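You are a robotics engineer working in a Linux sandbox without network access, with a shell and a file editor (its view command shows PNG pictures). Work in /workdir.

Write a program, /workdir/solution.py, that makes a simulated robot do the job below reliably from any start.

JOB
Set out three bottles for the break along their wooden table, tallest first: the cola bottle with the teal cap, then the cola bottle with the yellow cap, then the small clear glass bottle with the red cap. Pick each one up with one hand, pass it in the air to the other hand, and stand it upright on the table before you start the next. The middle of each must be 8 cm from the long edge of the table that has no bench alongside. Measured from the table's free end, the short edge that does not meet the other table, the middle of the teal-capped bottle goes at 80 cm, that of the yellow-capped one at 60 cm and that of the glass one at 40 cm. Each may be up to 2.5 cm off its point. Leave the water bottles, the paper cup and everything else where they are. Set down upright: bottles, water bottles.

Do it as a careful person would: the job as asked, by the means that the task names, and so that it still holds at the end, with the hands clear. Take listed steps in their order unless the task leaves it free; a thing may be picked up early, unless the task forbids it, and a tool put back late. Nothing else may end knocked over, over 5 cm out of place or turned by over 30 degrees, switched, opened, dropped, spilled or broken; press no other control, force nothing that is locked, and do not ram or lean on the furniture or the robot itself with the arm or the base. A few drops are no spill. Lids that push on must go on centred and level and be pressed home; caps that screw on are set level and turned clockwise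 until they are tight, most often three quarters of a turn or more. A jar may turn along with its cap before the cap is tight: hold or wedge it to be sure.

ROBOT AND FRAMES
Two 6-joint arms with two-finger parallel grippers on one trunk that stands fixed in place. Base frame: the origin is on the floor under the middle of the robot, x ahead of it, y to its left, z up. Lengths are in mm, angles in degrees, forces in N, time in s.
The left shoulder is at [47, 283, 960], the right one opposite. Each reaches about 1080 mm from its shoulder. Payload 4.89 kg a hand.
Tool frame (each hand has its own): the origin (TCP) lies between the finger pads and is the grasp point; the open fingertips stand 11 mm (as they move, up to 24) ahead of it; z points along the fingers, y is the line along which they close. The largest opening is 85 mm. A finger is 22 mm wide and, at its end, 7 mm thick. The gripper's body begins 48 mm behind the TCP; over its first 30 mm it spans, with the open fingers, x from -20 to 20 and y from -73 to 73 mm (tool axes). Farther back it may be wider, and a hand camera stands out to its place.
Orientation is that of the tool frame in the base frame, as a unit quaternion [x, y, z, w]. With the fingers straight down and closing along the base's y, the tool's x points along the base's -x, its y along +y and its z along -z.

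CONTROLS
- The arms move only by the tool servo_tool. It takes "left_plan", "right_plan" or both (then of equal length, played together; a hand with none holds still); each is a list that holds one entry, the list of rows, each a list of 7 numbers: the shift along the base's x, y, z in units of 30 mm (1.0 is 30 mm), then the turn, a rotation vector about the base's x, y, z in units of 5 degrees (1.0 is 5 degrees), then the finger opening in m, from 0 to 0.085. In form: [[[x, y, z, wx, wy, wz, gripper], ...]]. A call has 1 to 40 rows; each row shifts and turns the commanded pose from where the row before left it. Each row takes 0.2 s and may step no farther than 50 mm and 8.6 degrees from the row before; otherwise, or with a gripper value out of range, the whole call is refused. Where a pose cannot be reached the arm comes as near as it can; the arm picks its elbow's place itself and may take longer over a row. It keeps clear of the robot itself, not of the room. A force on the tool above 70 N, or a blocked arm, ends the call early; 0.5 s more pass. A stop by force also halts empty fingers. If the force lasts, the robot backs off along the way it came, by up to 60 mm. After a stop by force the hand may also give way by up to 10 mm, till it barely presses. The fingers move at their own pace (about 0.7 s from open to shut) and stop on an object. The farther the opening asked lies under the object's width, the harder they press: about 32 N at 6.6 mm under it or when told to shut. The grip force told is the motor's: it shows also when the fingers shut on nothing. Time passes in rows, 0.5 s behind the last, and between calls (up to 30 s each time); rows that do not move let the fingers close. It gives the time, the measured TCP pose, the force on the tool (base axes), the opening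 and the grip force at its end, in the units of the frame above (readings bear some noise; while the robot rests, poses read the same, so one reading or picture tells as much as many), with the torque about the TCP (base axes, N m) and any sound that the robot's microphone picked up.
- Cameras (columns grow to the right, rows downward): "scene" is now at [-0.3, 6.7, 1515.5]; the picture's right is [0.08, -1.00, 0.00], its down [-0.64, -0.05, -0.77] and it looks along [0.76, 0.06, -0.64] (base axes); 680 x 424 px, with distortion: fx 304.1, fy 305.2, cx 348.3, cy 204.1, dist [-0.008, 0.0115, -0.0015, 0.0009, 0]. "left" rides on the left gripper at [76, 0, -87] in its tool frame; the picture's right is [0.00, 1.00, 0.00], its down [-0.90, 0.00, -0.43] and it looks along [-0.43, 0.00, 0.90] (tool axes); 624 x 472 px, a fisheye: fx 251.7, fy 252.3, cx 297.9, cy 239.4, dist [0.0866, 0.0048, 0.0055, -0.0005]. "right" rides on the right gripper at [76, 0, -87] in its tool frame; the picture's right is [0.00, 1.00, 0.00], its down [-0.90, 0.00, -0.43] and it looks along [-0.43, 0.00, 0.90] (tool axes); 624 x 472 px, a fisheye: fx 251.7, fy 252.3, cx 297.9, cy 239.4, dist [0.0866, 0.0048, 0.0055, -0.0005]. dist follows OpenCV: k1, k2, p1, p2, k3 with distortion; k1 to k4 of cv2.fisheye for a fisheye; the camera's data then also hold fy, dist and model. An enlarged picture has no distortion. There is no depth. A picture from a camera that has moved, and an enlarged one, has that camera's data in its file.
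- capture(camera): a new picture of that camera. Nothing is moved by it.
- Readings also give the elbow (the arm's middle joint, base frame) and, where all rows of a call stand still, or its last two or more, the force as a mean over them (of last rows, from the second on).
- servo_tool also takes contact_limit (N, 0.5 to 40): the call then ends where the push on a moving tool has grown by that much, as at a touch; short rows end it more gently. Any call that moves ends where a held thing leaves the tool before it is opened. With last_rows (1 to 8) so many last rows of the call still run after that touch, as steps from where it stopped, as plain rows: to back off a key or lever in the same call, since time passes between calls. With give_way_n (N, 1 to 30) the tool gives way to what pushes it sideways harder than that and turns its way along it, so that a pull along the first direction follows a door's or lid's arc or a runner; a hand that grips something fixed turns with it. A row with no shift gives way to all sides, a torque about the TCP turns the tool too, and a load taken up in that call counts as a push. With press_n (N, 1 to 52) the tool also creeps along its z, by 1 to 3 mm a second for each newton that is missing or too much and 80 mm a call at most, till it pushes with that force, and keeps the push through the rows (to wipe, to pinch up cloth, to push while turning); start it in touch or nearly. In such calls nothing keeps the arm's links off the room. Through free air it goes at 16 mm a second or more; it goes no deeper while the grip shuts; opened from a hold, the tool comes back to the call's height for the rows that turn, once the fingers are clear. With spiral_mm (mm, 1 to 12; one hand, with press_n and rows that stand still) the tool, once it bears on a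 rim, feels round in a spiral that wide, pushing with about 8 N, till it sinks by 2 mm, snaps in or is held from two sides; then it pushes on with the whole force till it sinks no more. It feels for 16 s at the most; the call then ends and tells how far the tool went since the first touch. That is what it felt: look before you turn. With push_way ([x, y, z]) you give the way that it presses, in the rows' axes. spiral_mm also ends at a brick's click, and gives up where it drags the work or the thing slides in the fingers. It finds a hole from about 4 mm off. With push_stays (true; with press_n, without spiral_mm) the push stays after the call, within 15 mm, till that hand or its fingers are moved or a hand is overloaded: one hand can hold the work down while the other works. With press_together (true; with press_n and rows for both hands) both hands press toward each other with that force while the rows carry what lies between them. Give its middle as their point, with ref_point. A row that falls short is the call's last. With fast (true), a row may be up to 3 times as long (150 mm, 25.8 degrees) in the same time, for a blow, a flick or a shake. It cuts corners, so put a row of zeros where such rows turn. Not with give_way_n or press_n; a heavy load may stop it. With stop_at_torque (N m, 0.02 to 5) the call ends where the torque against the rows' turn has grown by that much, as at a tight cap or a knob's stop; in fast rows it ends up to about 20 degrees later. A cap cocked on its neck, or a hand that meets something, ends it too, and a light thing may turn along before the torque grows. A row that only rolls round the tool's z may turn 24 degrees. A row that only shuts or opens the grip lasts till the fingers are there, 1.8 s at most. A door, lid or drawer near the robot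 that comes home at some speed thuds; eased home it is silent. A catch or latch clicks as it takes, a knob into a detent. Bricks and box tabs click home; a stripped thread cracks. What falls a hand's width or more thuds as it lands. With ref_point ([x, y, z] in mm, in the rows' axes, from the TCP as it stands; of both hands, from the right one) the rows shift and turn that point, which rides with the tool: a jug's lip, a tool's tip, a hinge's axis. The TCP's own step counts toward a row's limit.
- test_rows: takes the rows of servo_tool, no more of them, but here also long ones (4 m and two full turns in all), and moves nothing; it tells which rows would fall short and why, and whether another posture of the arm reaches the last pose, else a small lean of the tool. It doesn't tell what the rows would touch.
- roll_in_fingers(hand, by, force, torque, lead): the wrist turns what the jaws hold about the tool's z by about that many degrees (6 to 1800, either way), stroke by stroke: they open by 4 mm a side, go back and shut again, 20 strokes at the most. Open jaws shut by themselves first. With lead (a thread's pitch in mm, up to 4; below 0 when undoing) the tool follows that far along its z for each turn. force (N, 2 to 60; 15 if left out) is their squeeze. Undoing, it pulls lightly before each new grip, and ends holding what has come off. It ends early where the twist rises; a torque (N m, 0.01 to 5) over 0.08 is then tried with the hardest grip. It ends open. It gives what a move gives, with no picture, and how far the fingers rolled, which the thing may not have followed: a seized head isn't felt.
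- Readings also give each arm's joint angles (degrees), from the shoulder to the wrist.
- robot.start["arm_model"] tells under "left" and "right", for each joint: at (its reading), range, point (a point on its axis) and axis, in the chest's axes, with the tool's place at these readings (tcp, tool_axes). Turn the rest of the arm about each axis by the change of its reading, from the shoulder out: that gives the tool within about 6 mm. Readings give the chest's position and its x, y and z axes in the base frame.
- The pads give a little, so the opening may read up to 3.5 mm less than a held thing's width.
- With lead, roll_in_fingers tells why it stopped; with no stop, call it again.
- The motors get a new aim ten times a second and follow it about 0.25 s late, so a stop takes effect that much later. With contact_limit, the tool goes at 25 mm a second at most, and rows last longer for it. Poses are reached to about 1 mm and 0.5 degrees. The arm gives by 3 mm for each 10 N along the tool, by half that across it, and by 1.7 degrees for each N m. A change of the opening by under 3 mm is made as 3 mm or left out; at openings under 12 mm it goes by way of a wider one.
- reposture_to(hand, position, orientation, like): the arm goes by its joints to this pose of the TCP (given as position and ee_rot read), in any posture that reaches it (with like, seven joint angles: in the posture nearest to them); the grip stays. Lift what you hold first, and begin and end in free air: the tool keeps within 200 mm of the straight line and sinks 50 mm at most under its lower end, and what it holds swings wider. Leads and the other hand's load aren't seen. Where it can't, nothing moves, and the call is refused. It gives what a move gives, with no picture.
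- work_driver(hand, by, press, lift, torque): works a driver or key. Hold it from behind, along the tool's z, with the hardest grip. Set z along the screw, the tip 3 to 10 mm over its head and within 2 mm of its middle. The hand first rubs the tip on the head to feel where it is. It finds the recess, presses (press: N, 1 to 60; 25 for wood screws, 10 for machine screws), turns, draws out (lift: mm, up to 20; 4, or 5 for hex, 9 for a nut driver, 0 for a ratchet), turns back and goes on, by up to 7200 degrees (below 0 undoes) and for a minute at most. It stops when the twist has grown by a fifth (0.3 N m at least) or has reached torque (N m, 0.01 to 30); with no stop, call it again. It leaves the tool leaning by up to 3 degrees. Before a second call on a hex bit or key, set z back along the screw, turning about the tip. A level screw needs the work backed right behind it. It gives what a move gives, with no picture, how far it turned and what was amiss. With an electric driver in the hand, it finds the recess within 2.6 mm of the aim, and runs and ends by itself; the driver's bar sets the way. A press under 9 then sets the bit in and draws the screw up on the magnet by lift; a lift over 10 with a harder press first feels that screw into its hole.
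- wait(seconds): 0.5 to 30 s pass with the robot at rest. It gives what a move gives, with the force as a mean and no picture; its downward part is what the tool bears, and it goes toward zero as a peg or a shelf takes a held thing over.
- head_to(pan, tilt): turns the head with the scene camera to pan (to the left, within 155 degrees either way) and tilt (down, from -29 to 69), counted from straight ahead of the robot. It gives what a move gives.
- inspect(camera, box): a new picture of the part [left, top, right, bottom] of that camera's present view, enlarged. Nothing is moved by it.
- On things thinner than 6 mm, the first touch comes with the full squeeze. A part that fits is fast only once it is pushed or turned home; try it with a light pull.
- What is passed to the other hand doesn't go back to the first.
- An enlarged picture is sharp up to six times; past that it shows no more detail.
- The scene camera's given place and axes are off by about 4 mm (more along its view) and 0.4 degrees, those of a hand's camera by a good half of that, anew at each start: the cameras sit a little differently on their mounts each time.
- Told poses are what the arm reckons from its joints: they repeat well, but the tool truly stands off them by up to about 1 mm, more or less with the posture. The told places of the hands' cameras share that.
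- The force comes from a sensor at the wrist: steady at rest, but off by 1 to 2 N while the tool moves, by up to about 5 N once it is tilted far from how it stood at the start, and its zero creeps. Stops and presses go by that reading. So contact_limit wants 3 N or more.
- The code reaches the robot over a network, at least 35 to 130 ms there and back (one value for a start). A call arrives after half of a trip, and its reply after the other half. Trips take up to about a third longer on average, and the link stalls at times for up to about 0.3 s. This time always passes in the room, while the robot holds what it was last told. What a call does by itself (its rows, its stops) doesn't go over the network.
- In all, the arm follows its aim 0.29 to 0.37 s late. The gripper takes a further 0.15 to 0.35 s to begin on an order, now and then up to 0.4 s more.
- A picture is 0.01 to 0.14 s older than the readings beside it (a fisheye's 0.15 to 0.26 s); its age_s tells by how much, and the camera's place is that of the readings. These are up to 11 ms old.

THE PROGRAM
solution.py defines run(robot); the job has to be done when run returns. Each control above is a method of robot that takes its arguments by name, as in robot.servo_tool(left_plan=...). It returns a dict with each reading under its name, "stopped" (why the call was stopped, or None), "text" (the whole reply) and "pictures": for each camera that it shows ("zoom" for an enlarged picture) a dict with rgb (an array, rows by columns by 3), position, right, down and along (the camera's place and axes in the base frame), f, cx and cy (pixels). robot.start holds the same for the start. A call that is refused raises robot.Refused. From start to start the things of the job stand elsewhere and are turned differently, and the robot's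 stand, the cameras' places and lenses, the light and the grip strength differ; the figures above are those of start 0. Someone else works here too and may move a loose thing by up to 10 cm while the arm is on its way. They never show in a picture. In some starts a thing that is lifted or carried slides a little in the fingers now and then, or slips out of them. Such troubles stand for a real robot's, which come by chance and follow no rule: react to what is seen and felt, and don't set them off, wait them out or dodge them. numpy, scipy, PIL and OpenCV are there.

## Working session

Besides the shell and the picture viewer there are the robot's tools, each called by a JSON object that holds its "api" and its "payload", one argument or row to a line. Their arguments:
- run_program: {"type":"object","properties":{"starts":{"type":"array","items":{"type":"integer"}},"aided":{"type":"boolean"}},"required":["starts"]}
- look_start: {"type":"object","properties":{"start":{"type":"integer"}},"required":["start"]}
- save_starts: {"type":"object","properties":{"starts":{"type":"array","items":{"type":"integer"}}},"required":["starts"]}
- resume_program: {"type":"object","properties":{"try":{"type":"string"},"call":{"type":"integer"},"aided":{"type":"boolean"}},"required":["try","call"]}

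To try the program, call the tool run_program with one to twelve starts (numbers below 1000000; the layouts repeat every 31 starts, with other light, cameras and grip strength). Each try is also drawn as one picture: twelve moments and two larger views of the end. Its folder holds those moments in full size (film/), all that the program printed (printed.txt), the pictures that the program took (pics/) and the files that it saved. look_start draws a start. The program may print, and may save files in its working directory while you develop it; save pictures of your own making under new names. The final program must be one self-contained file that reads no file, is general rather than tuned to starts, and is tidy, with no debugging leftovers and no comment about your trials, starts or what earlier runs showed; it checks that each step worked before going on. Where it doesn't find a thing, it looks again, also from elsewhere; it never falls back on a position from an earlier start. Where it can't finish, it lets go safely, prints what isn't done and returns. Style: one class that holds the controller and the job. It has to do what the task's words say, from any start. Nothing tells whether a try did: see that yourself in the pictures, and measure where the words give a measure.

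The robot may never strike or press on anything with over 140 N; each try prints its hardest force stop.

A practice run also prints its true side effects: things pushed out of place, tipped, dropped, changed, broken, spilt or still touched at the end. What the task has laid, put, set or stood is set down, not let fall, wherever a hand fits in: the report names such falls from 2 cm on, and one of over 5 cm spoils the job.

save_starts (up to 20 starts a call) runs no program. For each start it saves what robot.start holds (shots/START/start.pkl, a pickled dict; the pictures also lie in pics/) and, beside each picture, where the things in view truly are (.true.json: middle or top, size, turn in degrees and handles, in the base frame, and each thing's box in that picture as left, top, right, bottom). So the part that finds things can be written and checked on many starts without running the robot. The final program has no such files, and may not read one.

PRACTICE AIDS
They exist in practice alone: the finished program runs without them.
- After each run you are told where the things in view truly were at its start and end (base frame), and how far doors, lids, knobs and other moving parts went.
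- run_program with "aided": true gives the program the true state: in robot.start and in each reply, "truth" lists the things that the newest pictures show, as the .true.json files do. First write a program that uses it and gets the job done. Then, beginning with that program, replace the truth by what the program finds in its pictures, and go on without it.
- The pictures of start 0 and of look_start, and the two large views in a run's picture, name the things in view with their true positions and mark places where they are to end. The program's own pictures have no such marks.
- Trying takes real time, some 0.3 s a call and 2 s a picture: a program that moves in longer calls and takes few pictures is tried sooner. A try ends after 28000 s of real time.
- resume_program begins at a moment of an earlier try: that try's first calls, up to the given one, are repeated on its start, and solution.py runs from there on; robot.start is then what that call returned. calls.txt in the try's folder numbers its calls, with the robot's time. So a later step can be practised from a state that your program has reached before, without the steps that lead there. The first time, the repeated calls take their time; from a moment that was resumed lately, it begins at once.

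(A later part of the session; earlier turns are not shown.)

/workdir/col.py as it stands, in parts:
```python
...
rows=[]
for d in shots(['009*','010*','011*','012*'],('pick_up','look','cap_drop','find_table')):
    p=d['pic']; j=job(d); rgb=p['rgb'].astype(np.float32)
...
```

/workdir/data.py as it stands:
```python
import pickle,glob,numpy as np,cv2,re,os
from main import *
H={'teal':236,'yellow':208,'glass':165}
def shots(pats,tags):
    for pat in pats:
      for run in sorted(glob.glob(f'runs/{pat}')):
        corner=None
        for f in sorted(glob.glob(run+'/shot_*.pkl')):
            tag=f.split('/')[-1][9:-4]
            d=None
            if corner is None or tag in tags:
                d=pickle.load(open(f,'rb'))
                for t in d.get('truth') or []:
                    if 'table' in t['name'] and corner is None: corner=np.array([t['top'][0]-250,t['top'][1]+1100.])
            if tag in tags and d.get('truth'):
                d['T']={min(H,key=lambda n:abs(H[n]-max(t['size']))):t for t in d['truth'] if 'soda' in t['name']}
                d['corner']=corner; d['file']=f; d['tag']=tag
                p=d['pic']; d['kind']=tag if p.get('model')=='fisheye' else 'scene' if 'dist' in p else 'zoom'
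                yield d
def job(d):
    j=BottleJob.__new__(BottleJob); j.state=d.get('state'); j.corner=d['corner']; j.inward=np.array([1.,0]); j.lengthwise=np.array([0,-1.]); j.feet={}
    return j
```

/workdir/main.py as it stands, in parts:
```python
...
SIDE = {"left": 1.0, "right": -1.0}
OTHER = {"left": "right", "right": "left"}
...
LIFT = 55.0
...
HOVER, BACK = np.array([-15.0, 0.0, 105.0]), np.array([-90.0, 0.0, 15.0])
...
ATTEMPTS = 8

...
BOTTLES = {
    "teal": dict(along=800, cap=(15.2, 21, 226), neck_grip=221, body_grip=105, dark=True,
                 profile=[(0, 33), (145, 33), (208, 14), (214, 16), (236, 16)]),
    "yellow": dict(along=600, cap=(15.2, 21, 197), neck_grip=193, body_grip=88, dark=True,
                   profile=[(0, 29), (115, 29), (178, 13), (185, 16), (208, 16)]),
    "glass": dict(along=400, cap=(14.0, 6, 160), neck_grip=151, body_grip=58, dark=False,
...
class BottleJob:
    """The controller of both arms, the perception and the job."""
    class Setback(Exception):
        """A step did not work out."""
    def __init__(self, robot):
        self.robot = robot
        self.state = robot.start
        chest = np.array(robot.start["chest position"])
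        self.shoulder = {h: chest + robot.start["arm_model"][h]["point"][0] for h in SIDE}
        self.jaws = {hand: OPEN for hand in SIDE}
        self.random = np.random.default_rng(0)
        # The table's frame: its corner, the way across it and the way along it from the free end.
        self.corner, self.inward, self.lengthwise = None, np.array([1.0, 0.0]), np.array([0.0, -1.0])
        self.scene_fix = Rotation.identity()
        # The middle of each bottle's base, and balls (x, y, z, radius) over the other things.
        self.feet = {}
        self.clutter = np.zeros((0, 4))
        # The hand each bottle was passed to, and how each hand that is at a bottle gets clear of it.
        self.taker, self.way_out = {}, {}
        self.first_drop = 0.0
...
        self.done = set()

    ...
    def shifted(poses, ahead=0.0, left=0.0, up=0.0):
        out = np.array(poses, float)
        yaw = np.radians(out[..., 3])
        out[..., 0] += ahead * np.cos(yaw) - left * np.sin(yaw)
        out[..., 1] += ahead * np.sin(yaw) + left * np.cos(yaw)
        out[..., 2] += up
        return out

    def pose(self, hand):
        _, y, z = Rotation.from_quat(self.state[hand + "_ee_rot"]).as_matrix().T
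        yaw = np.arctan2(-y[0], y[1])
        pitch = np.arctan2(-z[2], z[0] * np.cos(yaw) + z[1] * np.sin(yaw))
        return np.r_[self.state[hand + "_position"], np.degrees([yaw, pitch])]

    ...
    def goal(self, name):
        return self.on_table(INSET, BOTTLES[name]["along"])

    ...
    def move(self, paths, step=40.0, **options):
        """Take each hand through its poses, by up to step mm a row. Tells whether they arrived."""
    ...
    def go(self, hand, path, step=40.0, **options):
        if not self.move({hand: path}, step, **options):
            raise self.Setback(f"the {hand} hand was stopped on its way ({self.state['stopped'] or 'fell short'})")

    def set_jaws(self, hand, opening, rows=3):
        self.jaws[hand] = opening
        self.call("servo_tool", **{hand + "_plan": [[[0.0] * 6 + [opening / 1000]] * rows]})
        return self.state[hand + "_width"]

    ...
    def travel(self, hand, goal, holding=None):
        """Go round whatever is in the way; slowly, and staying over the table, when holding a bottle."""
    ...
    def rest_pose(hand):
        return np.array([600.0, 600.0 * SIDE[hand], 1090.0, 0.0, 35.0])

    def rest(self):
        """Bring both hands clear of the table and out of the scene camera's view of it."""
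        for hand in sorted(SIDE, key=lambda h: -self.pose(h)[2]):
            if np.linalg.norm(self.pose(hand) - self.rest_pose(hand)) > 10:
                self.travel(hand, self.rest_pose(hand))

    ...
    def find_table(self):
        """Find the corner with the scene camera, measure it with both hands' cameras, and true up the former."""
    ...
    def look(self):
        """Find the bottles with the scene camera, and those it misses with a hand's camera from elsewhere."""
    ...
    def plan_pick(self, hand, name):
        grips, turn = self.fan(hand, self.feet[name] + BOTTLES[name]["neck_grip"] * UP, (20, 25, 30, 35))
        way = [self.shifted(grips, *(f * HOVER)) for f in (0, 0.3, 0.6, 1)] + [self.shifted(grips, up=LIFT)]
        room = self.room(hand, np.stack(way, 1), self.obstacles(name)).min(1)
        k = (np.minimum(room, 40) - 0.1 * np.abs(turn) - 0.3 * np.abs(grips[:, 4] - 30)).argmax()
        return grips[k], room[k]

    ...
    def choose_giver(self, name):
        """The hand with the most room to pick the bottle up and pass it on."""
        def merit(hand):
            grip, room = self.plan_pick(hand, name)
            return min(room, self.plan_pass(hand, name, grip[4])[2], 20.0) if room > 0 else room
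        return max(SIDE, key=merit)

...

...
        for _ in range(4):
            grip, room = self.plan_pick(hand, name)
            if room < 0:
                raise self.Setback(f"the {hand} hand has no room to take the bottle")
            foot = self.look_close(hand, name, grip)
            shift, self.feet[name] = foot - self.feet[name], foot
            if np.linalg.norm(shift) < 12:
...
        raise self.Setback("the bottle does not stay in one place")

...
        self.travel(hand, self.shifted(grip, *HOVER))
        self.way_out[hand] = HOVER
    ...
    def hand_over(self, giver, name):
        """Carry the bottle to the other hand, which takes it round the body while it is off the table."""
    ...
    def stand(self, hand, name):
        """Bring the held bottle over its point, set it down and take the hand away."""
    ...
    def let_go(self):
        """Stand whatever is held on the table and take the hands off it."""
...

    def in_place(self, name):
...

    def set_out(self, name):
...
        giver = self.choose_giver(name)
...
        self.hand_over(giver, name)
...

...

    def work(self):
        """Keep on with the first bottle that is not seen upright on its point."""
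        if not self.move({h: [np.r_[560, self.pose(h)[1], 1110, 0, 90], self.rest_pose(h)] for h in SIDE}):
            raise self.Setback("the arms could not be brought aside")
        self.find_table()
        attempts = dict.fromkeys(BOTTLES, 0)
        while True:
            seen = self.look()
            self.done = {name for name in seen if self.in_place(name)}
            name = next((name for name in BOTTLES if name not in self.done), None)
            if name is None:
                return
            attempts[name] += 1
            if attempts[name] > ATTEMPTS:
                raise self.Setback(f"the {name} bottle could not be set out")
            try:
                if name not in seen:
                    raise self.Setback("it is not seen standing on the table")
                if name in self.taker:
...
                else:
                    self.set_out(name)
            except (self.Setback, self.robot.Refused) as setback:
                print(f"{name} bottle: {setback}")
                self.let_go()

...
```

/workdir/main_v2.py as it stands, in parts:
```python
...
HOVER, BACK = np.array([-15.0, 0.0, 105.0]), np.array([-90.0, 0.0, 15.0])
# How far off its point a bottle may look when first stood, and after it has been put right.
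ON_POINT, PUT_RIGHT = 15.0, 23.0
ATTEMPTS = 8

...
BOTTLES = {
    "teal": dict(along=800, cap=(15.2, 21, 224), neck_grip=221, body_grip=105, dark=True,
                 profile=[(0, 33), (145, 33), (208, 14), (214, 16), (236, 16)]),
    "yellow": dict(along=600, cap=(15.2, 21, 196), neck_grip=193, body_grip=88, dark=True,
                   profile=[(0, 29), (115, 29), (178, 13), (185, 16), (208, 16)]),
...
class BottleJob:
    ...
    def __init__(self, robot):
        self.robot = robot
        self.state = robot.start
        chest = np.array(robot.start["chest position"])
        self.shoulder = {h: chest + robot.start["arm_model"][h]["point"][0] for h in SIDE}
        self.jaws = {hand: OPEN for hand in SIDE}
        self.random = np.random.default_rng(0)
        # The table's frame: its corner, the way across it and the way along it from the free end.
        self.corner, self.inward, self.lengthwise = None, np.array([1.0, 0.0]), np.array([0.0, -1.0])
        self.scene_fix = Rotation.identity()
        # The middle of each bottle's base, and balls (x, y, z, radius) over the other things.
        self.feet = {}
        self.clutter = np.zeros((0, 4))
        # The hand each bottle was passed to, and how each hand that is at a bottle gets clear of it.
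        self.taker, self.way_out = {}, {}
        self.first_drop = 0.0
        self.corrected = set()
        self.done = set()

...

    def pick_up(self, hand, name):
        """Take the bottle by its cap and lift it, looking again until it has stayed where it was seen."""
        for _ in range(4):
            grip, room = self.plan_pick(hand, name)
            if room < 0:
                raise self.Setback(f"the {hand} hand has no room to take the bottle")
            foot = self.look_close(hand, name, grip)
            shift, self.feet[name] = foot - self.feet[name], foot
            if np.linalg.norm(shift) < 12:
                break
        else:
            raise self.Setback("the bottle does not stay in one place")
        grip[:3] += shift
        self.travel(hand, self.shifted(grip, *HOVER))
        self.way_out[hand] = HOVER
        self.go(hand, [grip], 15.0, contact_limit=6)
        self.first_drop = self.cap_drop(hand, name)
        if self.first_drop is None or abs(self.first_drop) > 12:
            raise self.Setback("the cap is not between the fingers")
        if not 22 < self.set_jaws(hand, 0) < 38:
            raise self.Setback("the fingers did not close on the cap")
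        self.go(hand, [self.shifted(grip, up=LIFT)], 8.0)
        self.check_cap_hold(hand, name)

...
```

```bash
cd /workdir && cp main.py main_v2.py && python3 - <<'E'
s=open('main.py').read()
def rep(old,new):
    global s
    assert s.count(old)==1, old
    s=s.replace(old,new)
rep("cap=(15.2, 21, 224)","cap=(15.2, 21, 226)")
rep("cap=(15.2, 21, 196)","cap=(15.2, 21, 197)")
rep('''# How far off its point a bottle may look when first stood, and after it has been put right.
ON_POINT, PUT_RIGHT = 15.0, 23.0
''','''# How far off its point a stood bottle may look from afar, and from close by.
ON_POINT, ON_POINT_CLOSE = 15.0, 12.0
''')
rep('''        self.corrected = set()
''','''        self.scene_error = dict.fromkeys(BOTTLES, 0.0)
''')
rep('''    def pick_up(self, hand, name):
        """Take the bottle by its cap and lift it, looking again until it has stayed where it was seen."""
''','''    def close_in(self, hand, name):
        """Bring the hand over the bottle, looking again until it has stayed where it was seen. Returns the grip."""
''')
rep('''            if np.linalg.norm(shift) < 12:
                break
        else:
            raise self.Setback("the bottle does not stay in one place")
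        grip[:3] += shift
        self.travel''','''            if np.linalg.norm(shift) < 12:
                return np.r_[grip[:3] + shift, grip[3:]]
        raise self.Setback("the bottle does not stay in one place")

    def pick_up(self, hand, name, grip):
        """Take the bottle by its cap and lift it."""
        self.travel''')
a=s.index("    def in_place(self, name):"); b=s.index("    def work(self):")
s=s[:a]+'''    def in_place(self, name):
        off = self.feet[name] - self.scene_error[name] - self.goal(name)
        return name in self.taker and np.linalg.norm(off) < ON_POINT

    def set_out(self, name):
        """Pick one bottle up, pass it and stand it on its point."""
        giver = self.choose_giver(name)
        self.pick_up(giver, name, self.close_in(giver, name))
        self.hand_over(giver, name)
        self.stand(OTHER[giver], name)

    def put_right(self, name):
        """Measure a passed bottle that looks off its point. If it is, the hand that took it stands it again."""
        hand, from_afar = self.taker[name], self.feet[name]
        grip = self.close_in(hand, name)
        self.scene_error[name] = from_afar - self.feet[name]
        if np.linalg.norm(self.feet[name] - self.goal(name)) > ON_POINT_CLOSE:
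            self.pick_up(hand, name, grip)
            self.stand(hand, name)

'''+s[b:]
rep('''                self.set_out(name)
''','''                if name in self.taker:
                    self.put_right(name)
                else:
                    self.set_out(name)
''')
open('main.py','w').write(s)
E
sed -i "s/('pick_up','look','cap_drop','find_table')):/('pick_up','look_close','look','cap_drop','find_table')):/; s/if d\['tag'\]=='pick_up':/if d['tag'] in ('pick_up','look_close'):/" seeall.py; python3 seeall.py 009 none | cut -c1-220
```

```text
== none
drop glass    289 [0. 0. 0.] [-5.01 -0.78  4.04] [-5.86 -0.79  0.35]
drop teal     276 [0. 0. 0.] [-3.51 -0.3   4.44] [-1.54  0.    1.34]
drop yellow   276 [0. 0. 0.] [-4.83 -0.28  4.48] [-2.07 -0.04  1.04]
hover glass   73 [0.87 0.93 0.96] [-7.26 -0.83 10.19] [-3.99 -0.35  3.05]
hover teal    72 [0.68 0.93 0.97] [-5.18 -1.25  4.99] [-3.39  0.06  3.89]
hover yellow  69 [0.67 0.94 0.97] [-6.82 -2.56  5.74] [-3.94  0.23  3.73] MISS 4 ['013_start47/shot_105_look_close', '013_start64/shot_105_look_close', '013_start64/shot_107_look_close']
table         43 [1. 1. 1.] [-3.67  1.32  4.72] [-6.79 -2.71  1.51]
zoom glass    237 [0.78 0.93 0.96] [-3.61  0.57  8.43] [-4.06  0.83  4.72]
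zoom teal     237 [0.88 0.94 0.97] [-6.56  0.22  6.26] [-6.55  1.06  7.7 ]
zoom yellow   237 [0.84 0.93 0.97] [-7.24 -0.25  6.3 ] [-5.2   1.17  5.68]
```

```bash
cd /workdir && cat > fault.py <<'E'


# ---- development: scene bias and a misplaced bottle
_cnt={}
def _n(k): _cnt[k]=_cnt.get(k,0)+1; return _cnt[k]
_ft0=BottleJob.find_table
def _ft(self):
    r=_ft0(self); self.scene_fix=Rotation.from_rotvec([0,0,1.4],degrees=True)*self.scene_fix; return r
BottleJob.find_table=_ft
_ps0=BottleJob.plan_stand
def _ps(self,hand,name,*a):
    e,r=_ps0(self,hand,name,*a)
    if name in self.taker and name==list(BOTTLES)[int(self.corner[1]/50+.5)%3] and _n((name,'s'))==1: e=e+[22,-20,0,0,0]; print('misplace',name)
    return e,r
BottleJob.plan_stand=_ps
_pr0=BottleJob.put_right
def _pr(self,name):
    n=self._n; _pr0(self,name); print('put_right',name,np.round(self.scene_error[name]),'calls',self._n-n)
BottleJob.put_right=_pr
E
cat main.py hook.py fault.py > solution.py
```

```text
(no output)
```

{"api": "run_program", "payload": {
  "starts": [27,26,23],
  "aided": true
}}

```text
start 27: the program ran to its end; ended at 268 s after 142 calls; force stops 0; side effects: none; picture: runs/016_start27/film.png
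truly, at the start (base frame, mm): soda bottle middle [869.0, 86.0, 876.0], turned 156.0 degrees; far break table top [980.0, -530.0, 760.0], turned 0.0 degrees; soda bottle middle [1011.0, 318.0, 862.0], turned 156.0 degrees; soda water bottle middle [902.0, 493.0, 842.0], turned 85.0 degrees; lid middle [869.0, 86.0, 988.0], turned 156.0 degrees; lid middle [990.0, -529.0, 1070.0], turned 0.0 degrees; large water bottle middle [990.0, -529.0, 916.0], turned 0.0 degrees
truly, at the end (base frame, mm): soda bottle middle [811.0, -231.0, 876.0], turned 150.0 degrees; far break table top [980.0, -530.0, 760.0], turned 0.0 degrees; soda bottle middle [811.0, -32.0, 862.0], turned 79.0 degrees; soda water bottle middle [813.0, 170.0, 842.0], turned -26.0 degrees; lid middle [990.0, -529.0, 1070.0], turned 0.0 degrees; lid middle [811.0, -231.0, 988.0], turned 150.0 degrees; large water bottle middle [990.0, -529.0, 916.0], turned 0.0 degrees
put_right teal [16.  7.  0.] calls 4
misplace glass
glass bottle: the right hand was stopped on its way (stopped in row 7 (right hand): the held thing left the tool; the commanded pose is now the measured one)
put_right glass [ 6. 15.  0.] calls 15
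All three bottles are set out.

start 26: the program ran to its end; ended at 261 s after 135 calls; force stops 0; side effects: none; picture: runs/016_start26/film.png
truly, at the start (base frame, mm): soda bottle middle [922.0, 52.0, 876.0], turned -88.0 degrees; far break table top [1080.0, -480.0, 760.0], turned 0.0 degrees; soda bottle middle [1096.0, 262.0, 862.0], turned -156.0 degrees; soda water bottle middle [857.0, 420.0, 842.0], turned 138.0 degrees; lid middle [922.0, 52.0, 988.0], turned -87.0 degrees; lid middle [1096.0, 262.0, 960.0], turned -156.0 degrees
truly, at the end (base frame, mm): soda bottle middle [913.0, -189.0, 876.0], turned -117.0 degrees; far break table top [1080.0, -480.0, 760.0], turned 0.0 degrees; soda bottle middle [913.0, 15.0, 862.0], turned 111.0 degrees; soda water bottle middle [912.0, 215.0, 842.0], turned 129.0 degrees
misplace teal
put_right teal [12. 15.  0.] calls 15
put_right yellow [ 6. 18.  0.] calls 4
put_right glass [-5. 17.  0.] calls 4
All three bottles are set out.

start 23: the program ran to its end; ended at 285 s after 150 calls; force stops 0; side effects: none; picture: runs/016_start23/film.png
truly, at the start (base frame, mm): soda bottle middle [823.0, 106.0, 876.0], turned -18.0 degrees; far break table top [980.0, -430.0, 760.0], turned 0.0 degrees; soda bottle middle [1034.0, 235.0, 862.0], turned -76.0 degrees; soda water bottle middle [830.0, 409.0, 842.0], turned -74.0 degrees; lid middle [823.0, 106.0, 988.0], turned -18.0 degrees; lid middle [1034.0, 235.0, 960.0], turned -76.0 degrees
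truly, at the end (base frame, mm): soda bottle middle [817.0, -130.0, 876.0], turned -85.0 degrees; far break table top [980.0, -430.0, 760.0], turned 0.0 degrees; soda bottle middle [811.0, 70.0, 862.0], turned -133.0 degrees; soda water bottle middle [813.0, 270.0, 842.0], turned -87.0 degrees; lid middle [990.0, -477.0, 1070.0], turned 0.0 degrees; round loaf middle [844.0, -839.0, 799.0]
put_right teal [ 4. 18.  0.] calls 4
misplace yellow
put_right yellow [ 2. 22.  0.] calls 15
glass bottle: the left hand was stopped on its way (stopped in row 8 (left hand): the held thing left the tool; the commanded pose is now the measured one)
put_right glass [-7. 21.  0.] calls 4
All three bottles are set out.
```

```bash
cd /workdir && cat > fault.py <<'E'


# ---- development: grip comparison
def _work(self):
    self.move({h: [np.r_[560, self.pose(h)[1], 1110, 0, 90], self.rest_pose(h)] for h in SIDE})
    self.find_table(); self.look(); h='left'; n='glass'
    for kind,height in (('cap',151),('body',58))*7:
        t=self._T[n]; self.feet[n]=np.r_[t['centre'][:2],760.]
        if t['tilt']>10: break
        grip,_=self.plan_pick(h,n); grip[2]=760+height
        if kind=='body': grip[4]=25
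        self.travel(h,self.shifted(grip,-90,0,15)); self.go(h,[grip],20.)
        self.way_out[h]=BACK; w=self.set_jaws(h,0); f=self.state[h+'_grasp_force']
        self.move({h:[self.shifted(grip,up=LIFT)]},8.)
        print(kind,'w',w,'F',f,'slid',round(self.pose(h)[2]-height-self._T[n]['foot_top_z'][0]),self.state['stopped'] or '')
        self.let_go()
    self.rest()
BottleJob.work=_work
E
cat main.py hook.py fault.py > solution.py
```

```text
(no output)
```

{"api": "run_program", "payload": {
  "starts": [27,23,15,66],
  "aided": true
}}

```text
start 27: the program ran to its end; ended at 263 s after 124 calls; force stops 0; side effects: none; picture: runs/017_start27/film.png
truly, at the start (base frame, mm): soda bottle middle [869.0, 86.0, 876.0], turned 156.0 degrees; far break table top [980.0, -530.0, 760.0], turned 0.0 degrees; soda bottle middle [1011.0, 318.0, 862.0], turned 156.0 degrees; soda water bottle middle [902.0, 493.0, 842.0], turned 85.0 degrees; lid middle [869.0, 86.0, 988.0], turned 156.0 degrees; lid middle [990.0, -529.0, 1070.0], turned 0.0 degrees; large water bottle middle [990.0, -529.0, 916.0], turned 0.0 degrees
truly, at the end (base frame, mm): soda bottle middle [869.0, 86.0, 876.0], turned 156.0 degrees; far break table top [980.0, -530.0, 760.0], turned 0.0 degrees; soda bottle middle [1011.0, 318.0, 862.0], turned 156.0 degrees; soda water bottle middle [906.0, 493.0, 842.0], turned 86.0 degrees; lid middle [990.0, -529.0, 1070.0], turned 0.0 degrees; large water bottle middle [990.0, -529.0, 916.0], turned 0.0 degrees
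cap w 29.6 F 33.7 slid 1 
body w 52.8 F 33.5 slid 0 
cap w 29.6 F 34.2 slid 4 
body w 52.8 F 33.7 slid -1 
cap w 29.6 F 33.9 slid 0 
body w 52.8 F 33.5 slid 0 
cap w 29.6 F 33.7 slid 0 
body w 52.8 F 33.9 slid -1 
cap w 29.6 F 34.0 slid 0 
body w 52.8 F 33.7 slid 0 
cap w 29.6 F 33.8 slid 0 
body w 52.8 F 33.0 slid 0 
cap w 29.6 F 33.8 slid 0 
body w 52.8 F 33.6 slid 0 
Not set out: teal, yellow, glass.

start 23: the program ran to its end; ended at 272 s after 124 calls; force stops 0; side effects: none; picture: runs/017_start23/film.png
truly, at the start (base frame, mm): soda bottle middle [823.0, 106.0, 876.0], turned -18.0 degrees; far break table top [980.0, -430.0, 760.0], turned 0.0 degrees; soda bottle middle [1034.0, 235.0, 862.0], turned -76.0 degrees; soda water bottle middle [830.0, 409.0, 842.0], turned -74.0 degrees; lid middle [823.0, 106.0, 988.0], turned -18.0 degrees; lid middle [1034.0, 235.0, 960.0], turned -76.0 degrees
truly, at the end (base frame, mm): soda bottle middle [823.0, 106.0, 876.0], turned -18.0 degrees; far break table top [980.0, -430.0, 760.0], turned 0.0 degrees; soda bottle middle [1034.0, 235.0, 862.0], turned -76.0 degrees; soda water bottle middle [834.0, 409.0, 842.0], turned -77.0 degrees; lid middle [990.0, -477.0, 1070.0], turned 0.0 degrees; round loaf middle [844.0, -839.0, 799.0]
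cap w 30.1 F 33.5 slid 0 
body w 53.6 F 33.3 slid 0 
cap w 30.1 F 33.8 slid 0 
body w 53.6 F 34.0 slid 0 
cap w 30.1 F 33.9 slid 0 
body w 53.6 F 34.0 slid 54 stopped in row 8 (left hand): the held thing left the tool; the commanded pose is now the measured one
cap w 30.1 F 33.7 slid 0 
body w 53.6 F 34.3 slid 0 
cap w 30.1 F 33.7 slid 0 
body w 53.3 F 33.8 slid 0 
cap w 30.1 F 33.0 slid 0 
body w 53.3 F 33.6 slid 0 
cap w 30.1 F 33.3 slid 1 
body w 53.3 F 33.4 slid 0 
Not set out: teal, yellow, glass.

start 15: the program ran to its end; ended at 276 s after 122 calls; force stops 0; side effects: none; picture: runs/017_start15/film.png
truly, at the start (base frame, mm): soda bottle middle [963.0, 145.0, 876.0], turned -84.0 degrees; far break table top [1030.0, -530.0, 760.0], turned 0.0 degrees; soda bottle middle [1107.0, 318.0, 862.0], turned -52.0 degrees; soda water bottle middle [1009.0, 492.0, 842.0], turned 12.0 degrees; lid middle [963.0, 145.0, 988.0], turned -84.0 degrees
truly, at the end (base frame, mm): soda bottle middle [963.0, 145.0, 876.0], turned -84.0 degrees; far break table top [1030.0, -530.0, 760.0], turned 0.0 degrees; soda bottle middle [1107.0, 318.0, 862.0], turned -52.0 degrees; soda water bottle middle [1016.0, 498.0, 842.0], turned 15.0 degrees; lid middle [1040.0, -541.0, 1070.0], turned 0.0 degrees
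cap w 29.6 F 20.6 slid 0 
body w 53.3 F 20.3 slid -1 
cap w 29.6 F 20.8 slid 0 
body w 53.3 F 20.8 slid 0 
cap w 29.6 F 20.8 slid 1 
body w 53.3 F 20.6 slid 33 
cap w 29.6 F 20.7 slid 55 stopped in row 8 (left hand): the held thing left the tool; the commanded pose is now the measured one
body w 53.3 F 20.8 slid 1 
cap w 29.6 F 21.2 slid 0 
body w 52.9 F 20.2 slid 0 
cap w 29.6 F 20.7 slid -1 
body w 53.3 F 20.6 slid -1 
cap w 29.6 F 20.8 slid 0 
body w 53.3 F 20.4 slid 1 
Not set out: teal, yellow, glass.

start 66: the program ran to its end; ended at 271 s after 123 calls; force stops 0; side effects: none; picture: runs/017_start66/film.png
truly, at the start (base frame, mm): soda bottle middle [905.0, -16.0, 876.0], turned 64.0 degrees; far break table top [1030.0, -530.0, 760.0], turned 0.0 degrees; soda bottle middle [1011.0, 51.0, 862.0], turned 22.0 degrees; soda water bottle middle [880.0, 311.0, 842.0], turned 69.0 degrees; lid middle [905.0, -16.0, 988.0], turned 64.0 degrees
truly, at the end (base frame, mm): soda bottle middle [905.0, -16.0, 876.0], turned 64.0 degrees; far break table top [1030.0, -530.0, 760.0], turned 0.0 degrees; soda bottle middle [1011.0, 51.0, 862.0], turned 22.0 degrees; soda water bottle middle [885.0, 316.0, 842.0], turned 72.0 degrees
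cap w 30.0 F 40.9 slid 0 
body w 53.2 F 39.9 slid -1 
cap w 29.6 F 41.1 slid -1 
body w 53.2 F 40.5 slid 0 
cap w 30.0 F 40.6 slid 1 
body w 53.2 F 40.0 slid 0 
cap w 29.6 F 40.9 slid 1 
body w 53.2 F 40.9 slid 0 
cap w 29.6 F 40.7 slid 0 
body w 53.2 F 40.0 slid 1 
cap w 29.6 F 41.1 slid 0 
body w 53.2 F 40.5 slid 1 
cap w 29.6 F 40.7 slid 1 
body w 53.2 F 40.7 slid 0 
Not set out: teal, yellow, glass.
```

```bash
cd /workdir && cp main.py solution.py && awk 'length>120{print FNR": "length}' solution.py; grep -c "development\|truth" solution.py; sed -n '/def close_in/,/def check_cap_hold/p;/def in_place/,/def run(self)/p' solution.py; md5sum solution.py
```

```text
0
    def close_in(self, hand, name):
        """Bring the hand over the bottle, looking again until it has stayed where it was seen. Returns the grip."""
        for _ in range(4):
            grip, room = self.plan_pick(hand, name)
            if room < 0:
                raise self.Setback(f"the {hand} hand has no room to take the bottle")
            foot = self.look_close(hand, name, grip)
            shift, self.feet[name] = foot - self.feet[name], foot
            if np.linalg.norm(shift) < 12:
                return np.r_[grip[:3] + shift, grip[3:]]
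        raise self.Setback("the bottle does not stay in one place")

    def pick_up(self, hand, name, grip):
        """Take the bottle by its cap and lift it."""
        self.travel(hand, self.shifted(grip, *HOVER))
        self.way_out[hand] = HOVER
        self.go(hand, [grip], 15.0, contact_limit=6)
        self.first_drop = self.cap_drop(hand, name)
        if self.first_drop is None or abs(self.first_drop) > 12:
            raise self.Setback("the cap is not between the fingers")
        if not 22 < self.set_jaws(hand, 0) < 38:
            raise self.Setback("the fingers did not close on the cap")
        self.go(hand, [self.shifted(grip, up=LIFT)], 8.0)
        self.check_cap_hold(hand, name)

    def check_cap_hold(self, hand, name):
    def in_place(self, name):
        off = self.feet[name] - self.scene_error[name] - self.goal(name)
        return name in self.taker and np.linalg.norm(off) < ON_POINT

    def set_out(self, name):
        """Pick one bottle up, pass it and stand it on its point."""
        giver = self.choose_giver(name)
        self.pick_up(giver, name, self.close_in(giver, name))
        self.hand_over(giver, name)
        self.stand(OTHER[giver], name)

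    def put_right(self, name):
        """Measure a passed bottle that looks off its point. If it is, the hand that took it stands it again."""
        hand, from_afar = self.taker[name], self.feet[name]
        grip = self.close_in(hand, name)
        self.scene_error[name] = from_afar - self.feet[name]
        if np.linalg.norm(self.feet[name] - self.goal(name)) > ON_POINT_CLOSE:
            self.pick_up(hand, name, grip)
            self.stand(hand, name)

    def work(self):
        """Keep on with the first bottle that is not seen upright on its point."""
        if not self.move({h: [np.r_[560, self.pose(h)[1], 1110, 0, 90], self.rest_pose(h)] for h in SIDE}):
            raise self.Setback("the arms could not be brought aside")
        self.find_table()
        attempts = dict.fromkeys(BOTTLES, 0)
        while True:
            seen = self.look()
            self.done = {name for name in seen if self.in_place(name)}
            name = next((name for name in BOTTLES if name not in self.done), None)
            if name is None:
                return
            attempts[name] += 1
            if attempts[name] > ATTEMPTS:
                raise self.Setback(f"the {name} bottle could not be set out")
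            try:
                if name not in seen:
                    raise self.Setback("it is not seen standing on the table")
                if name in self.taker:
                    self.put_right(name)
                else:
                    self.set_out(name)
            except (self.Setback, self.robot.Refused) as setback:
                print(f"{name} bottle: {setback}")
                self.let_go()

    def run(self):
1818ce3236b061735280de04abb87ef7  solution.py
```

{"api": "run_program", "payload": {
  "starts": [52,53,54,55,56,57,58,59,60,61,4711,90210]
}}

```text
start 52: the program ran to its end; ended at 197 s after 94 calls; force stops 0; side effects: none; picture: runs/018_start52/film.png
truly, at the start (base frame, mm): soda bottle middle [929.0, 92.0, 876.0], turned -23.0 degrees; far break table top [1030.0, -530.0, 760.0], turned 0.0 degrees; soda bottle middle [1083.0, 326.0, 862.0], turned 108.0 degrees; soda water bottle middle [985.0, 352.0, 842.0], turned -81.0 degrees; lid middle [929.0, 92.0, 988.0], turned -23.0 degrees
truly, at the end (base frame, mm): soda bottle middle [858.0, -234.0, 876.0], turned -50.0 degrees; far break table top [1030.0, -530.0, 760.0], turned 0.0 degrees; soda bottle middle [858.0, -33.0, 862.0], turned 3.0 degrees; soda water bottle middle [860.0, 167.0, 842.0], turned 179.0 degrees
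All three bottles are set out.

start 53: the program ran to its end; ended at 228 s after 111 calls; force stops 0; side effects: none; picture: runs/018_start53/film.png
truly, at the start (base frame, mm): soda bottle middle [870.0, 146.0, 876.0], turned 69.0 degrees; far break table top [1030.0, -430.0, 760.0], turned 0.0 degrees; soda bottle middle [1072.0, 259.0, 862.0], turned -140.0 degrees; soda water bottle middle [1000.0, 366.0, 842.0], turned -91.0 degrees; lid middle [870.0, 146.0, 988.0], turned 69.0 degrees
truly, at the end (base frame, mm): soda bottle middle [859.0, -132.0, 876.0], turned 5.0 degrees; far break table top [1030.0, -430.0, 760.0], turned 0.0 degrees; soda bottle middle [859.0, 68.0, 862.0], turned -158.0 degrees; soda water bottle middle [862.0, 269.0, 842.0], turned -97.0 degrees
glass bottle: the bottle slid in the fingers
All three bottles are set out.

start 54: the program ran to its end; ended at 202 s after 94 calls; force stops 0; side effects: none; picture: runs/018_start54/film.png
truly, at the start (base frame, mm): soda bottle middle [823.0, 106.0, 876.0], turned -18.0 degrees; far break table top [980.0, -430.0, 760.0], turned 0.0 degrees; soda bottle middle [1034.0, 235.0, 862.0], turned -76.0 degrees; soda water bottle middle [830.0, 409.0, 842.0], turned -74.0 degrees; lid middle [823.0, 106.0, 988.0], turned -18.0 degrees; lid middle [990.0, -477.0, 1070.0], turned 0.0 degrees; large water bottle middle [990.0, -477.0, 916.0], turned 0.0 degrees; lid middle [1130.0, -177.0, 1024.0], turned 20.0 degrees
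truly, at the end (base frame, mm): soda bottle middle [813.0, -135.0, 876.0], turned -74.0 degrees; far break table top [980.0, -430.0, 760.0], turned 0.0 degrees; soda bottle middle [811.0, 67.0, 862.0], turned -91.0 degrees; soda water bottle middle [814.0, 269.0, 842.0], turned -171.0 degrees; lid middle [990.0, -477.0, 1070.0], turned 0.0 degrees; round loaf middle [844.0, -839.0, 799.0]
All three bottles are set out.

start 55: the program ran to its end; ended at 204 s after 94 calls; force stops 0; side effects: none; picture: runs/018_start55/film.png
truly, at the start (base frame, mm): soda bottle middle [866.0, 139.0, 876.0], turned 153.0 degrees; far break table top [980.0, -430.0, 760.0], turned 0.0 degrees; soda bottle middle [962.0, 281.0, 862.0], turned -176.0 degrees; soda water bottle middle [800.0, 526.0, 842.0], turned -85.0 degrees; lid middle [962.0, 281.0, 960.0], turned -176.0 degrees; lid middle [866.0, 139.0, 988.0], turned 153.0 degrees
truly, at the end (base frame, mm): soda bottle middle [815.0, -135.0, 876.0], turned 88.0 degrees; far break table top [980.0, -430.0, 760.0], turned 0.0 degrees; soda bottle middle [809.0, 65.0, 862.0], turned 117.0 degrees; soda water bottle middle [810.0, 266.0, 842.0], turned 169.0 degrees; lid middle [990.0, -455.0, 1070.0], turned 0.0 degrees; round loaf middle [844.0, -839.0, 799.0]
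All three bottles are set out.

start 56: the program ran to its end; ended at 201 s after 94 calls; force stops 0; side effects: none; picture: runs/018_start56/film.png
truly, at the start (base frame, mm): soda bottle middle [951.0, -68.0, 876.0], turned 39.0 degrees; far break table top [1030.0, -430.0, 760.0], turned 0.0 degrees; soda bottle middle [1049.0, 146.0, 862.0], turned 83.0 degrees; soda water bottle middle [972.0, 317.0, 842.0], turned 18.0 degrees
truly, at the end (base frame, mm): soda bottle middle [859.0, -130.0, 876.0], turned -6.0 degrees; far break table top [1030.0, -430.0, 760.0], turned 0.0 degrees; soda bottle middle [863.0, 71.0, 862.0], turned 81.0 degrees; soda water bottle middle [861.0, 271.0, 842.0], turned 14.0 degrees; lid middle [1040.0, -604.0, 1070.0], turned 0.0 degrees
All three bottles are set out.

start 57: the program ran to its end; ended at 196 s after 94 calls; force stops 0; side effects: none; picture: runs/018_start57/film.png
truly, at the start (base frame, mm): soda bottle middle [922.0, 52.0, 876.0], turned -88.0 degrees; far break table top [1080.0, -480.0, 760.0], turned 0.0 degrees; soda bottle middle [1096.0, 262.0, 862.0], turned -156.0 degrees; soda water bottle middle [857.0, 420.0, 842.0], turned 138.0 degrees; lid middle [922.0, 52.0, 988.0], turned -87.0 degrees
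truly, at the end (base frame, mm): soda bottle middle [917.0, -182.0, 876.0], turned -123.0 degrees; far break table top [1080.0, -480.0, 760.0], turned 0.0 degrees; soda bottle middle [911.0, 16.0, 862.0], turned 151.0 degrees; soda water bottle middle [916.0, 219.0, 842.0], turned 49.0 degrees
All three bottles are set out.

start 58: the program ran to its end; ended at 197 s after 94 calls; force stops 0; side effects: none; picture: runs/018_start58/film.png
truly, at the start (base frame, mm): soda bottle middle [869.0, 86.0, 876.0], turned 156.0 degrees; far break table top [980.0, -530.0, 760.0], turned 0.0 degrees; soda bottle middle [1011.0, 318.0, 862.0], turned 156.0 degrees; soda water bottle middle [902.0, 493.0, 842.0], turned 85.0 degrees; lid middle [869.0, 86.0, 988.0], turned 156.0 degrees
truly, at the end (base frame, mm): soda bottle middle [811.0, -231.0, 876.0], turned 89.0 degrees; far break table top [980.0, -530.0, 760.0], turned 0.0 degrees; soda bottle middle [806.0, -29.0, 862.0], turned 82.0 degrees; soda water bottle middle [806.0, 166.0, 842.0], turned -21.0 degrees; lid middle [990.0, -529.0, 1070.0], turned 0.0 degrees; lid middle [811.0, -231.0, 988.0], turned 89.0 degrees; large water bottle middle [990.0, -529.0, 916.0], turned 0.0 degrees
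All three bottles are set out.

start 59: the program ran to its end; ended at 204 s after 94 calls; force stops 0; side effects: none; picture: runs/018_start59/film.png
truly, at the start (base frame, mm): soda bottle middle [903.0, 47.0, 876.0], turned 75.0 degrees; far break table top [1030.0, -480.0, 760.0], turned 0.0 degrees; soda bottle middle [1058.0, 247.0, 862.0], turned -61.0 degrees; soda water bottle middle [889.0, 287.0, 842.0], turned -18.0 degrees; lid middle [903.0, 47.0, 988.0], turned 75.0 degrees
truly, at the end (base frame, mm): soda bottle middle [859.0, -181.0, 876.0], turned 48.0 degrees; far break table top [1030.0, -480.0, 760.0], turned 0.0 degrees; soda bottle middle [863.0, 16.0, 862.0], turned -134.0 degrees; soda water bottle middle [860.0, 217.0, 842.0], turned -111.0 degrees
All three bottles are set out.

start 60: the program ran to its end; ended at 194 s after 94 calls; force stops 0; side effects: none; picture: runs/018_start60/film.png
truly, at the start (base frame, mm): soda bottle middle [959.0, 129.0, 876.0], turned -135.0 degrees; far break table top [1080.0, -480.0, 760.0], turned 0.0 degrees; soda bottle middle [1098.0, 349.0, 862.0], turned 158.0 degrees; soda water bottle middle [1032.0, 548.0, 842.0], turned -16.0 degrees; lid middle [959.0, 129.0, 988.0], turned -135.0 degrees
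truly, at the end (base frame, mm): soda bottle middle [914.0, -177.0, 876.0], turned -176.0 degrees; far break table top [1080.0, -480.0, 760.0], turned 0.0 degrees; soda bottle middle [912.0, 23.0, 862.0], turned 85.0 degrees; soda water bottle middle [910.0, 222.0, 842.0], turned -113.0 degrees
All three bottles are set out.

start 61: the program ran to its end; ended at 203 s after 94 calls; force stops 0; side effects: none; picture: runs/018_start61/film.png
truly, at the start (base frame, mm): soda bottle middle [968.0, -1.0, 876.0], turned -58.0 degrees; far break table top [980.0, -480.0, 760.0], turned 0.0 degrees; soda bottle middle [1001.0, 95.0, 862.0], turned 76.0 degrees; soda water bottle middle [933.0, 342.0, 842.0], turned -21.0 degrees; lid middle [1001.0, 95.0, 960.0], turned 76.0 degrees; lid middle [968.0, -1.0, 988.0], turned -58.0 degrees
truly, at the end (base frame, mm): soda bottle middle [808.0, -187.0, 876.0], turned -164.0 degrees; far break table top [980.0, -480.0, 760.0], turned 0.0 degrees; soda bottle middle [812.0, 17.0, 862.0], turned 87.0 degrees; soda water bottle middle [814.0, 215.0, 842.0], turned -118.0 degrees; lid middle [990.0, -724.0, 1070.0], turned 0.0 degrees
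All three bottles are set out.

start 4711: the program ran to its end; ended at 209 s after 94 calls; force stops 0; side effects: none; picture: runs/018_start4711/film.png
truly, at the start (base frame, mm): soda bottle middle [968.0, -1.0, 876.0], turned -58.0 degrees; far break table top [980.0, -480.0, 760.0], turned 0.0 degrees; soda bottle middle [1001.0, 95.0, 862.0], turned 76.0 degrees; soda water bottle middle [933.0, 342.0, 842.0], turned -21.0 degrees
truly, at the end (base frame, mm): soda bottle middle [815.0, -178.0, 876.0], turned -148.0 degrees; far break table top [980.0, -480.0, 760.0], turned 0.0 degrees; soda bottle middle [807.0, 20.0, 862.0], turned 16.0 degrees; soda water bottle middle [807.0, 220.0, 842.0], turned -118.0 degrees; lid middle [990.0, -724.0, 1070.0], turned 0.0 degrees
All three bottles are set out.

start 90210: the program ran to its end; ended at 202 s after 94 calls; force stops 0; side effects: none; picture: runs/018_start90210/film.png
truly, at the start (base frame, mm): soda bottle middle [887.0, -44.0, 876.0], turned 65.0 degrees; far break table top [980.0, -530.0, 760.0], turned 0.0 degrees; soda bottle middle [1049.0, 34.0, 862.0], turned -28.0 degrees; soda water bottle middle [948.0, 308.0, 842.0], turned 59.0 degrees; lid middle [887.0, -44.0, 988.0], turned 66.0 degrees
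truly, at the end (base frame, mm): soda bottle middle [811.0, -233.0, 876.0], turned 27.0 degrees; far break table top [980.0, -530.0, 760.0], turned 0.0 degrees; soda bottle middle [811.0, -33.0, 862.0], turned -89.0 degrees; soda water bottle middle [810.0, 167.0, 842.0], turned -39.0 degrees; lid middle [990.0, -739.0, 1070.0], turned 0.0 degrees; lid middle [811.0, -233.0, 988.0], turned 27.0 degrees
All three bottles are set out.
```

```bash
cd /workdir && md5sum solution.py main.py && wc -l solution.py && python -m py_compile solution.py && grep -nE "truth|open\(|pickle|imwrite|np\.save|np\.load" solution.py; ls runs | tail -15; ls runs/018_start53; cat runs/018_start53/printed.txt | tail -30
```

```text
1818ce3236b061735280de04abb87ef7  solution.py
1818ce3236b061735280de04abb87ef7  main.py
733 solution.py
017_start23
017_start27
017_start66
018_start4711
018_start52
018_start53
018_start54
018_start55
018_start56
018_start57
018_start58
018_start59
018_start60
018_start61
018_start90210
calls.txt
film
film.png
pics
printed.txt
solution.py
glass bottle: the bottle slid in the fingers
All three bottles are set out.
```

View /workdir/runs/018_start53/film.png

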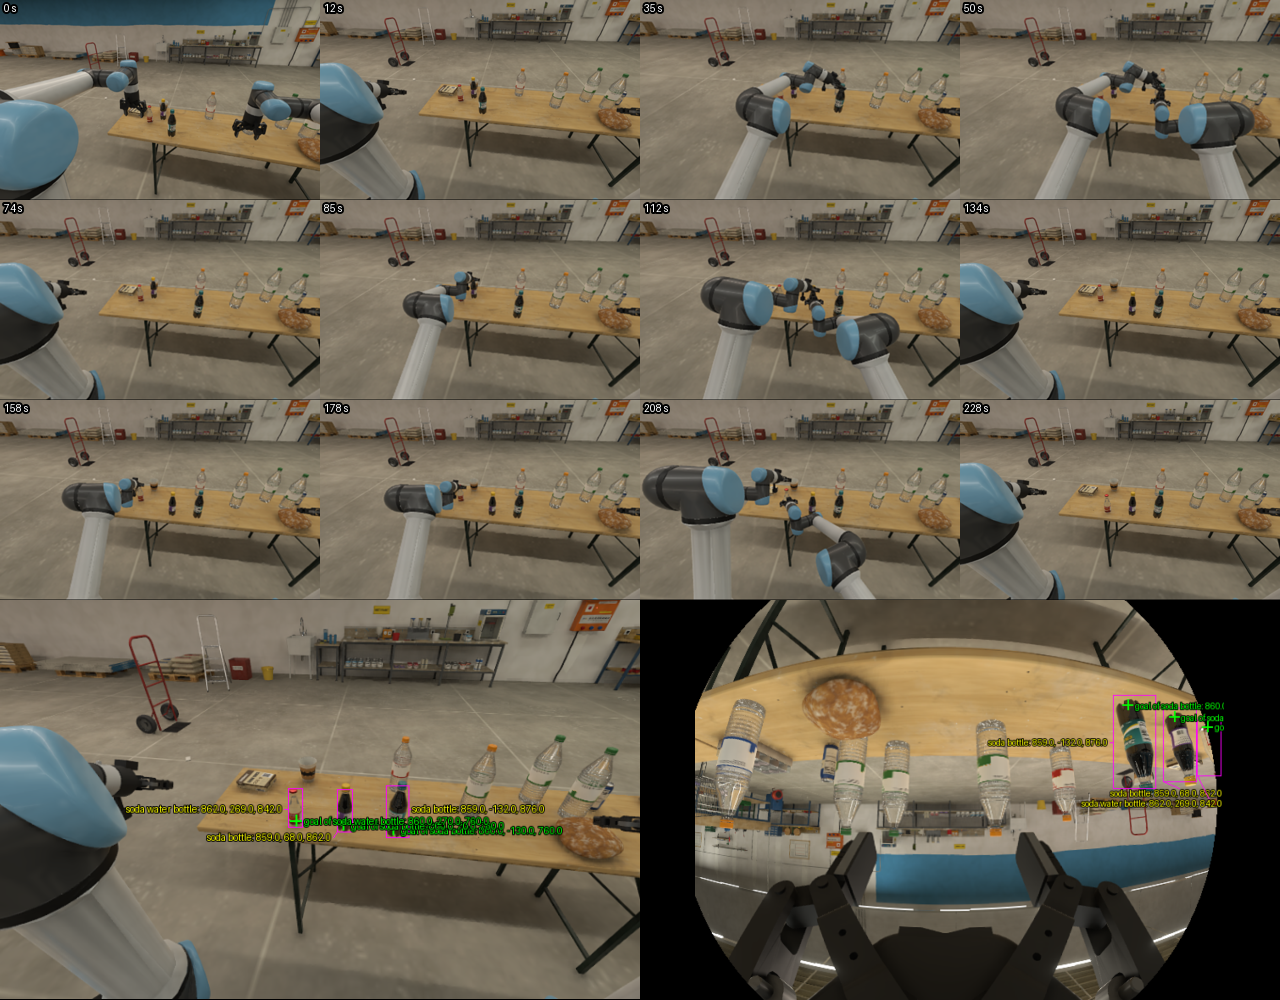

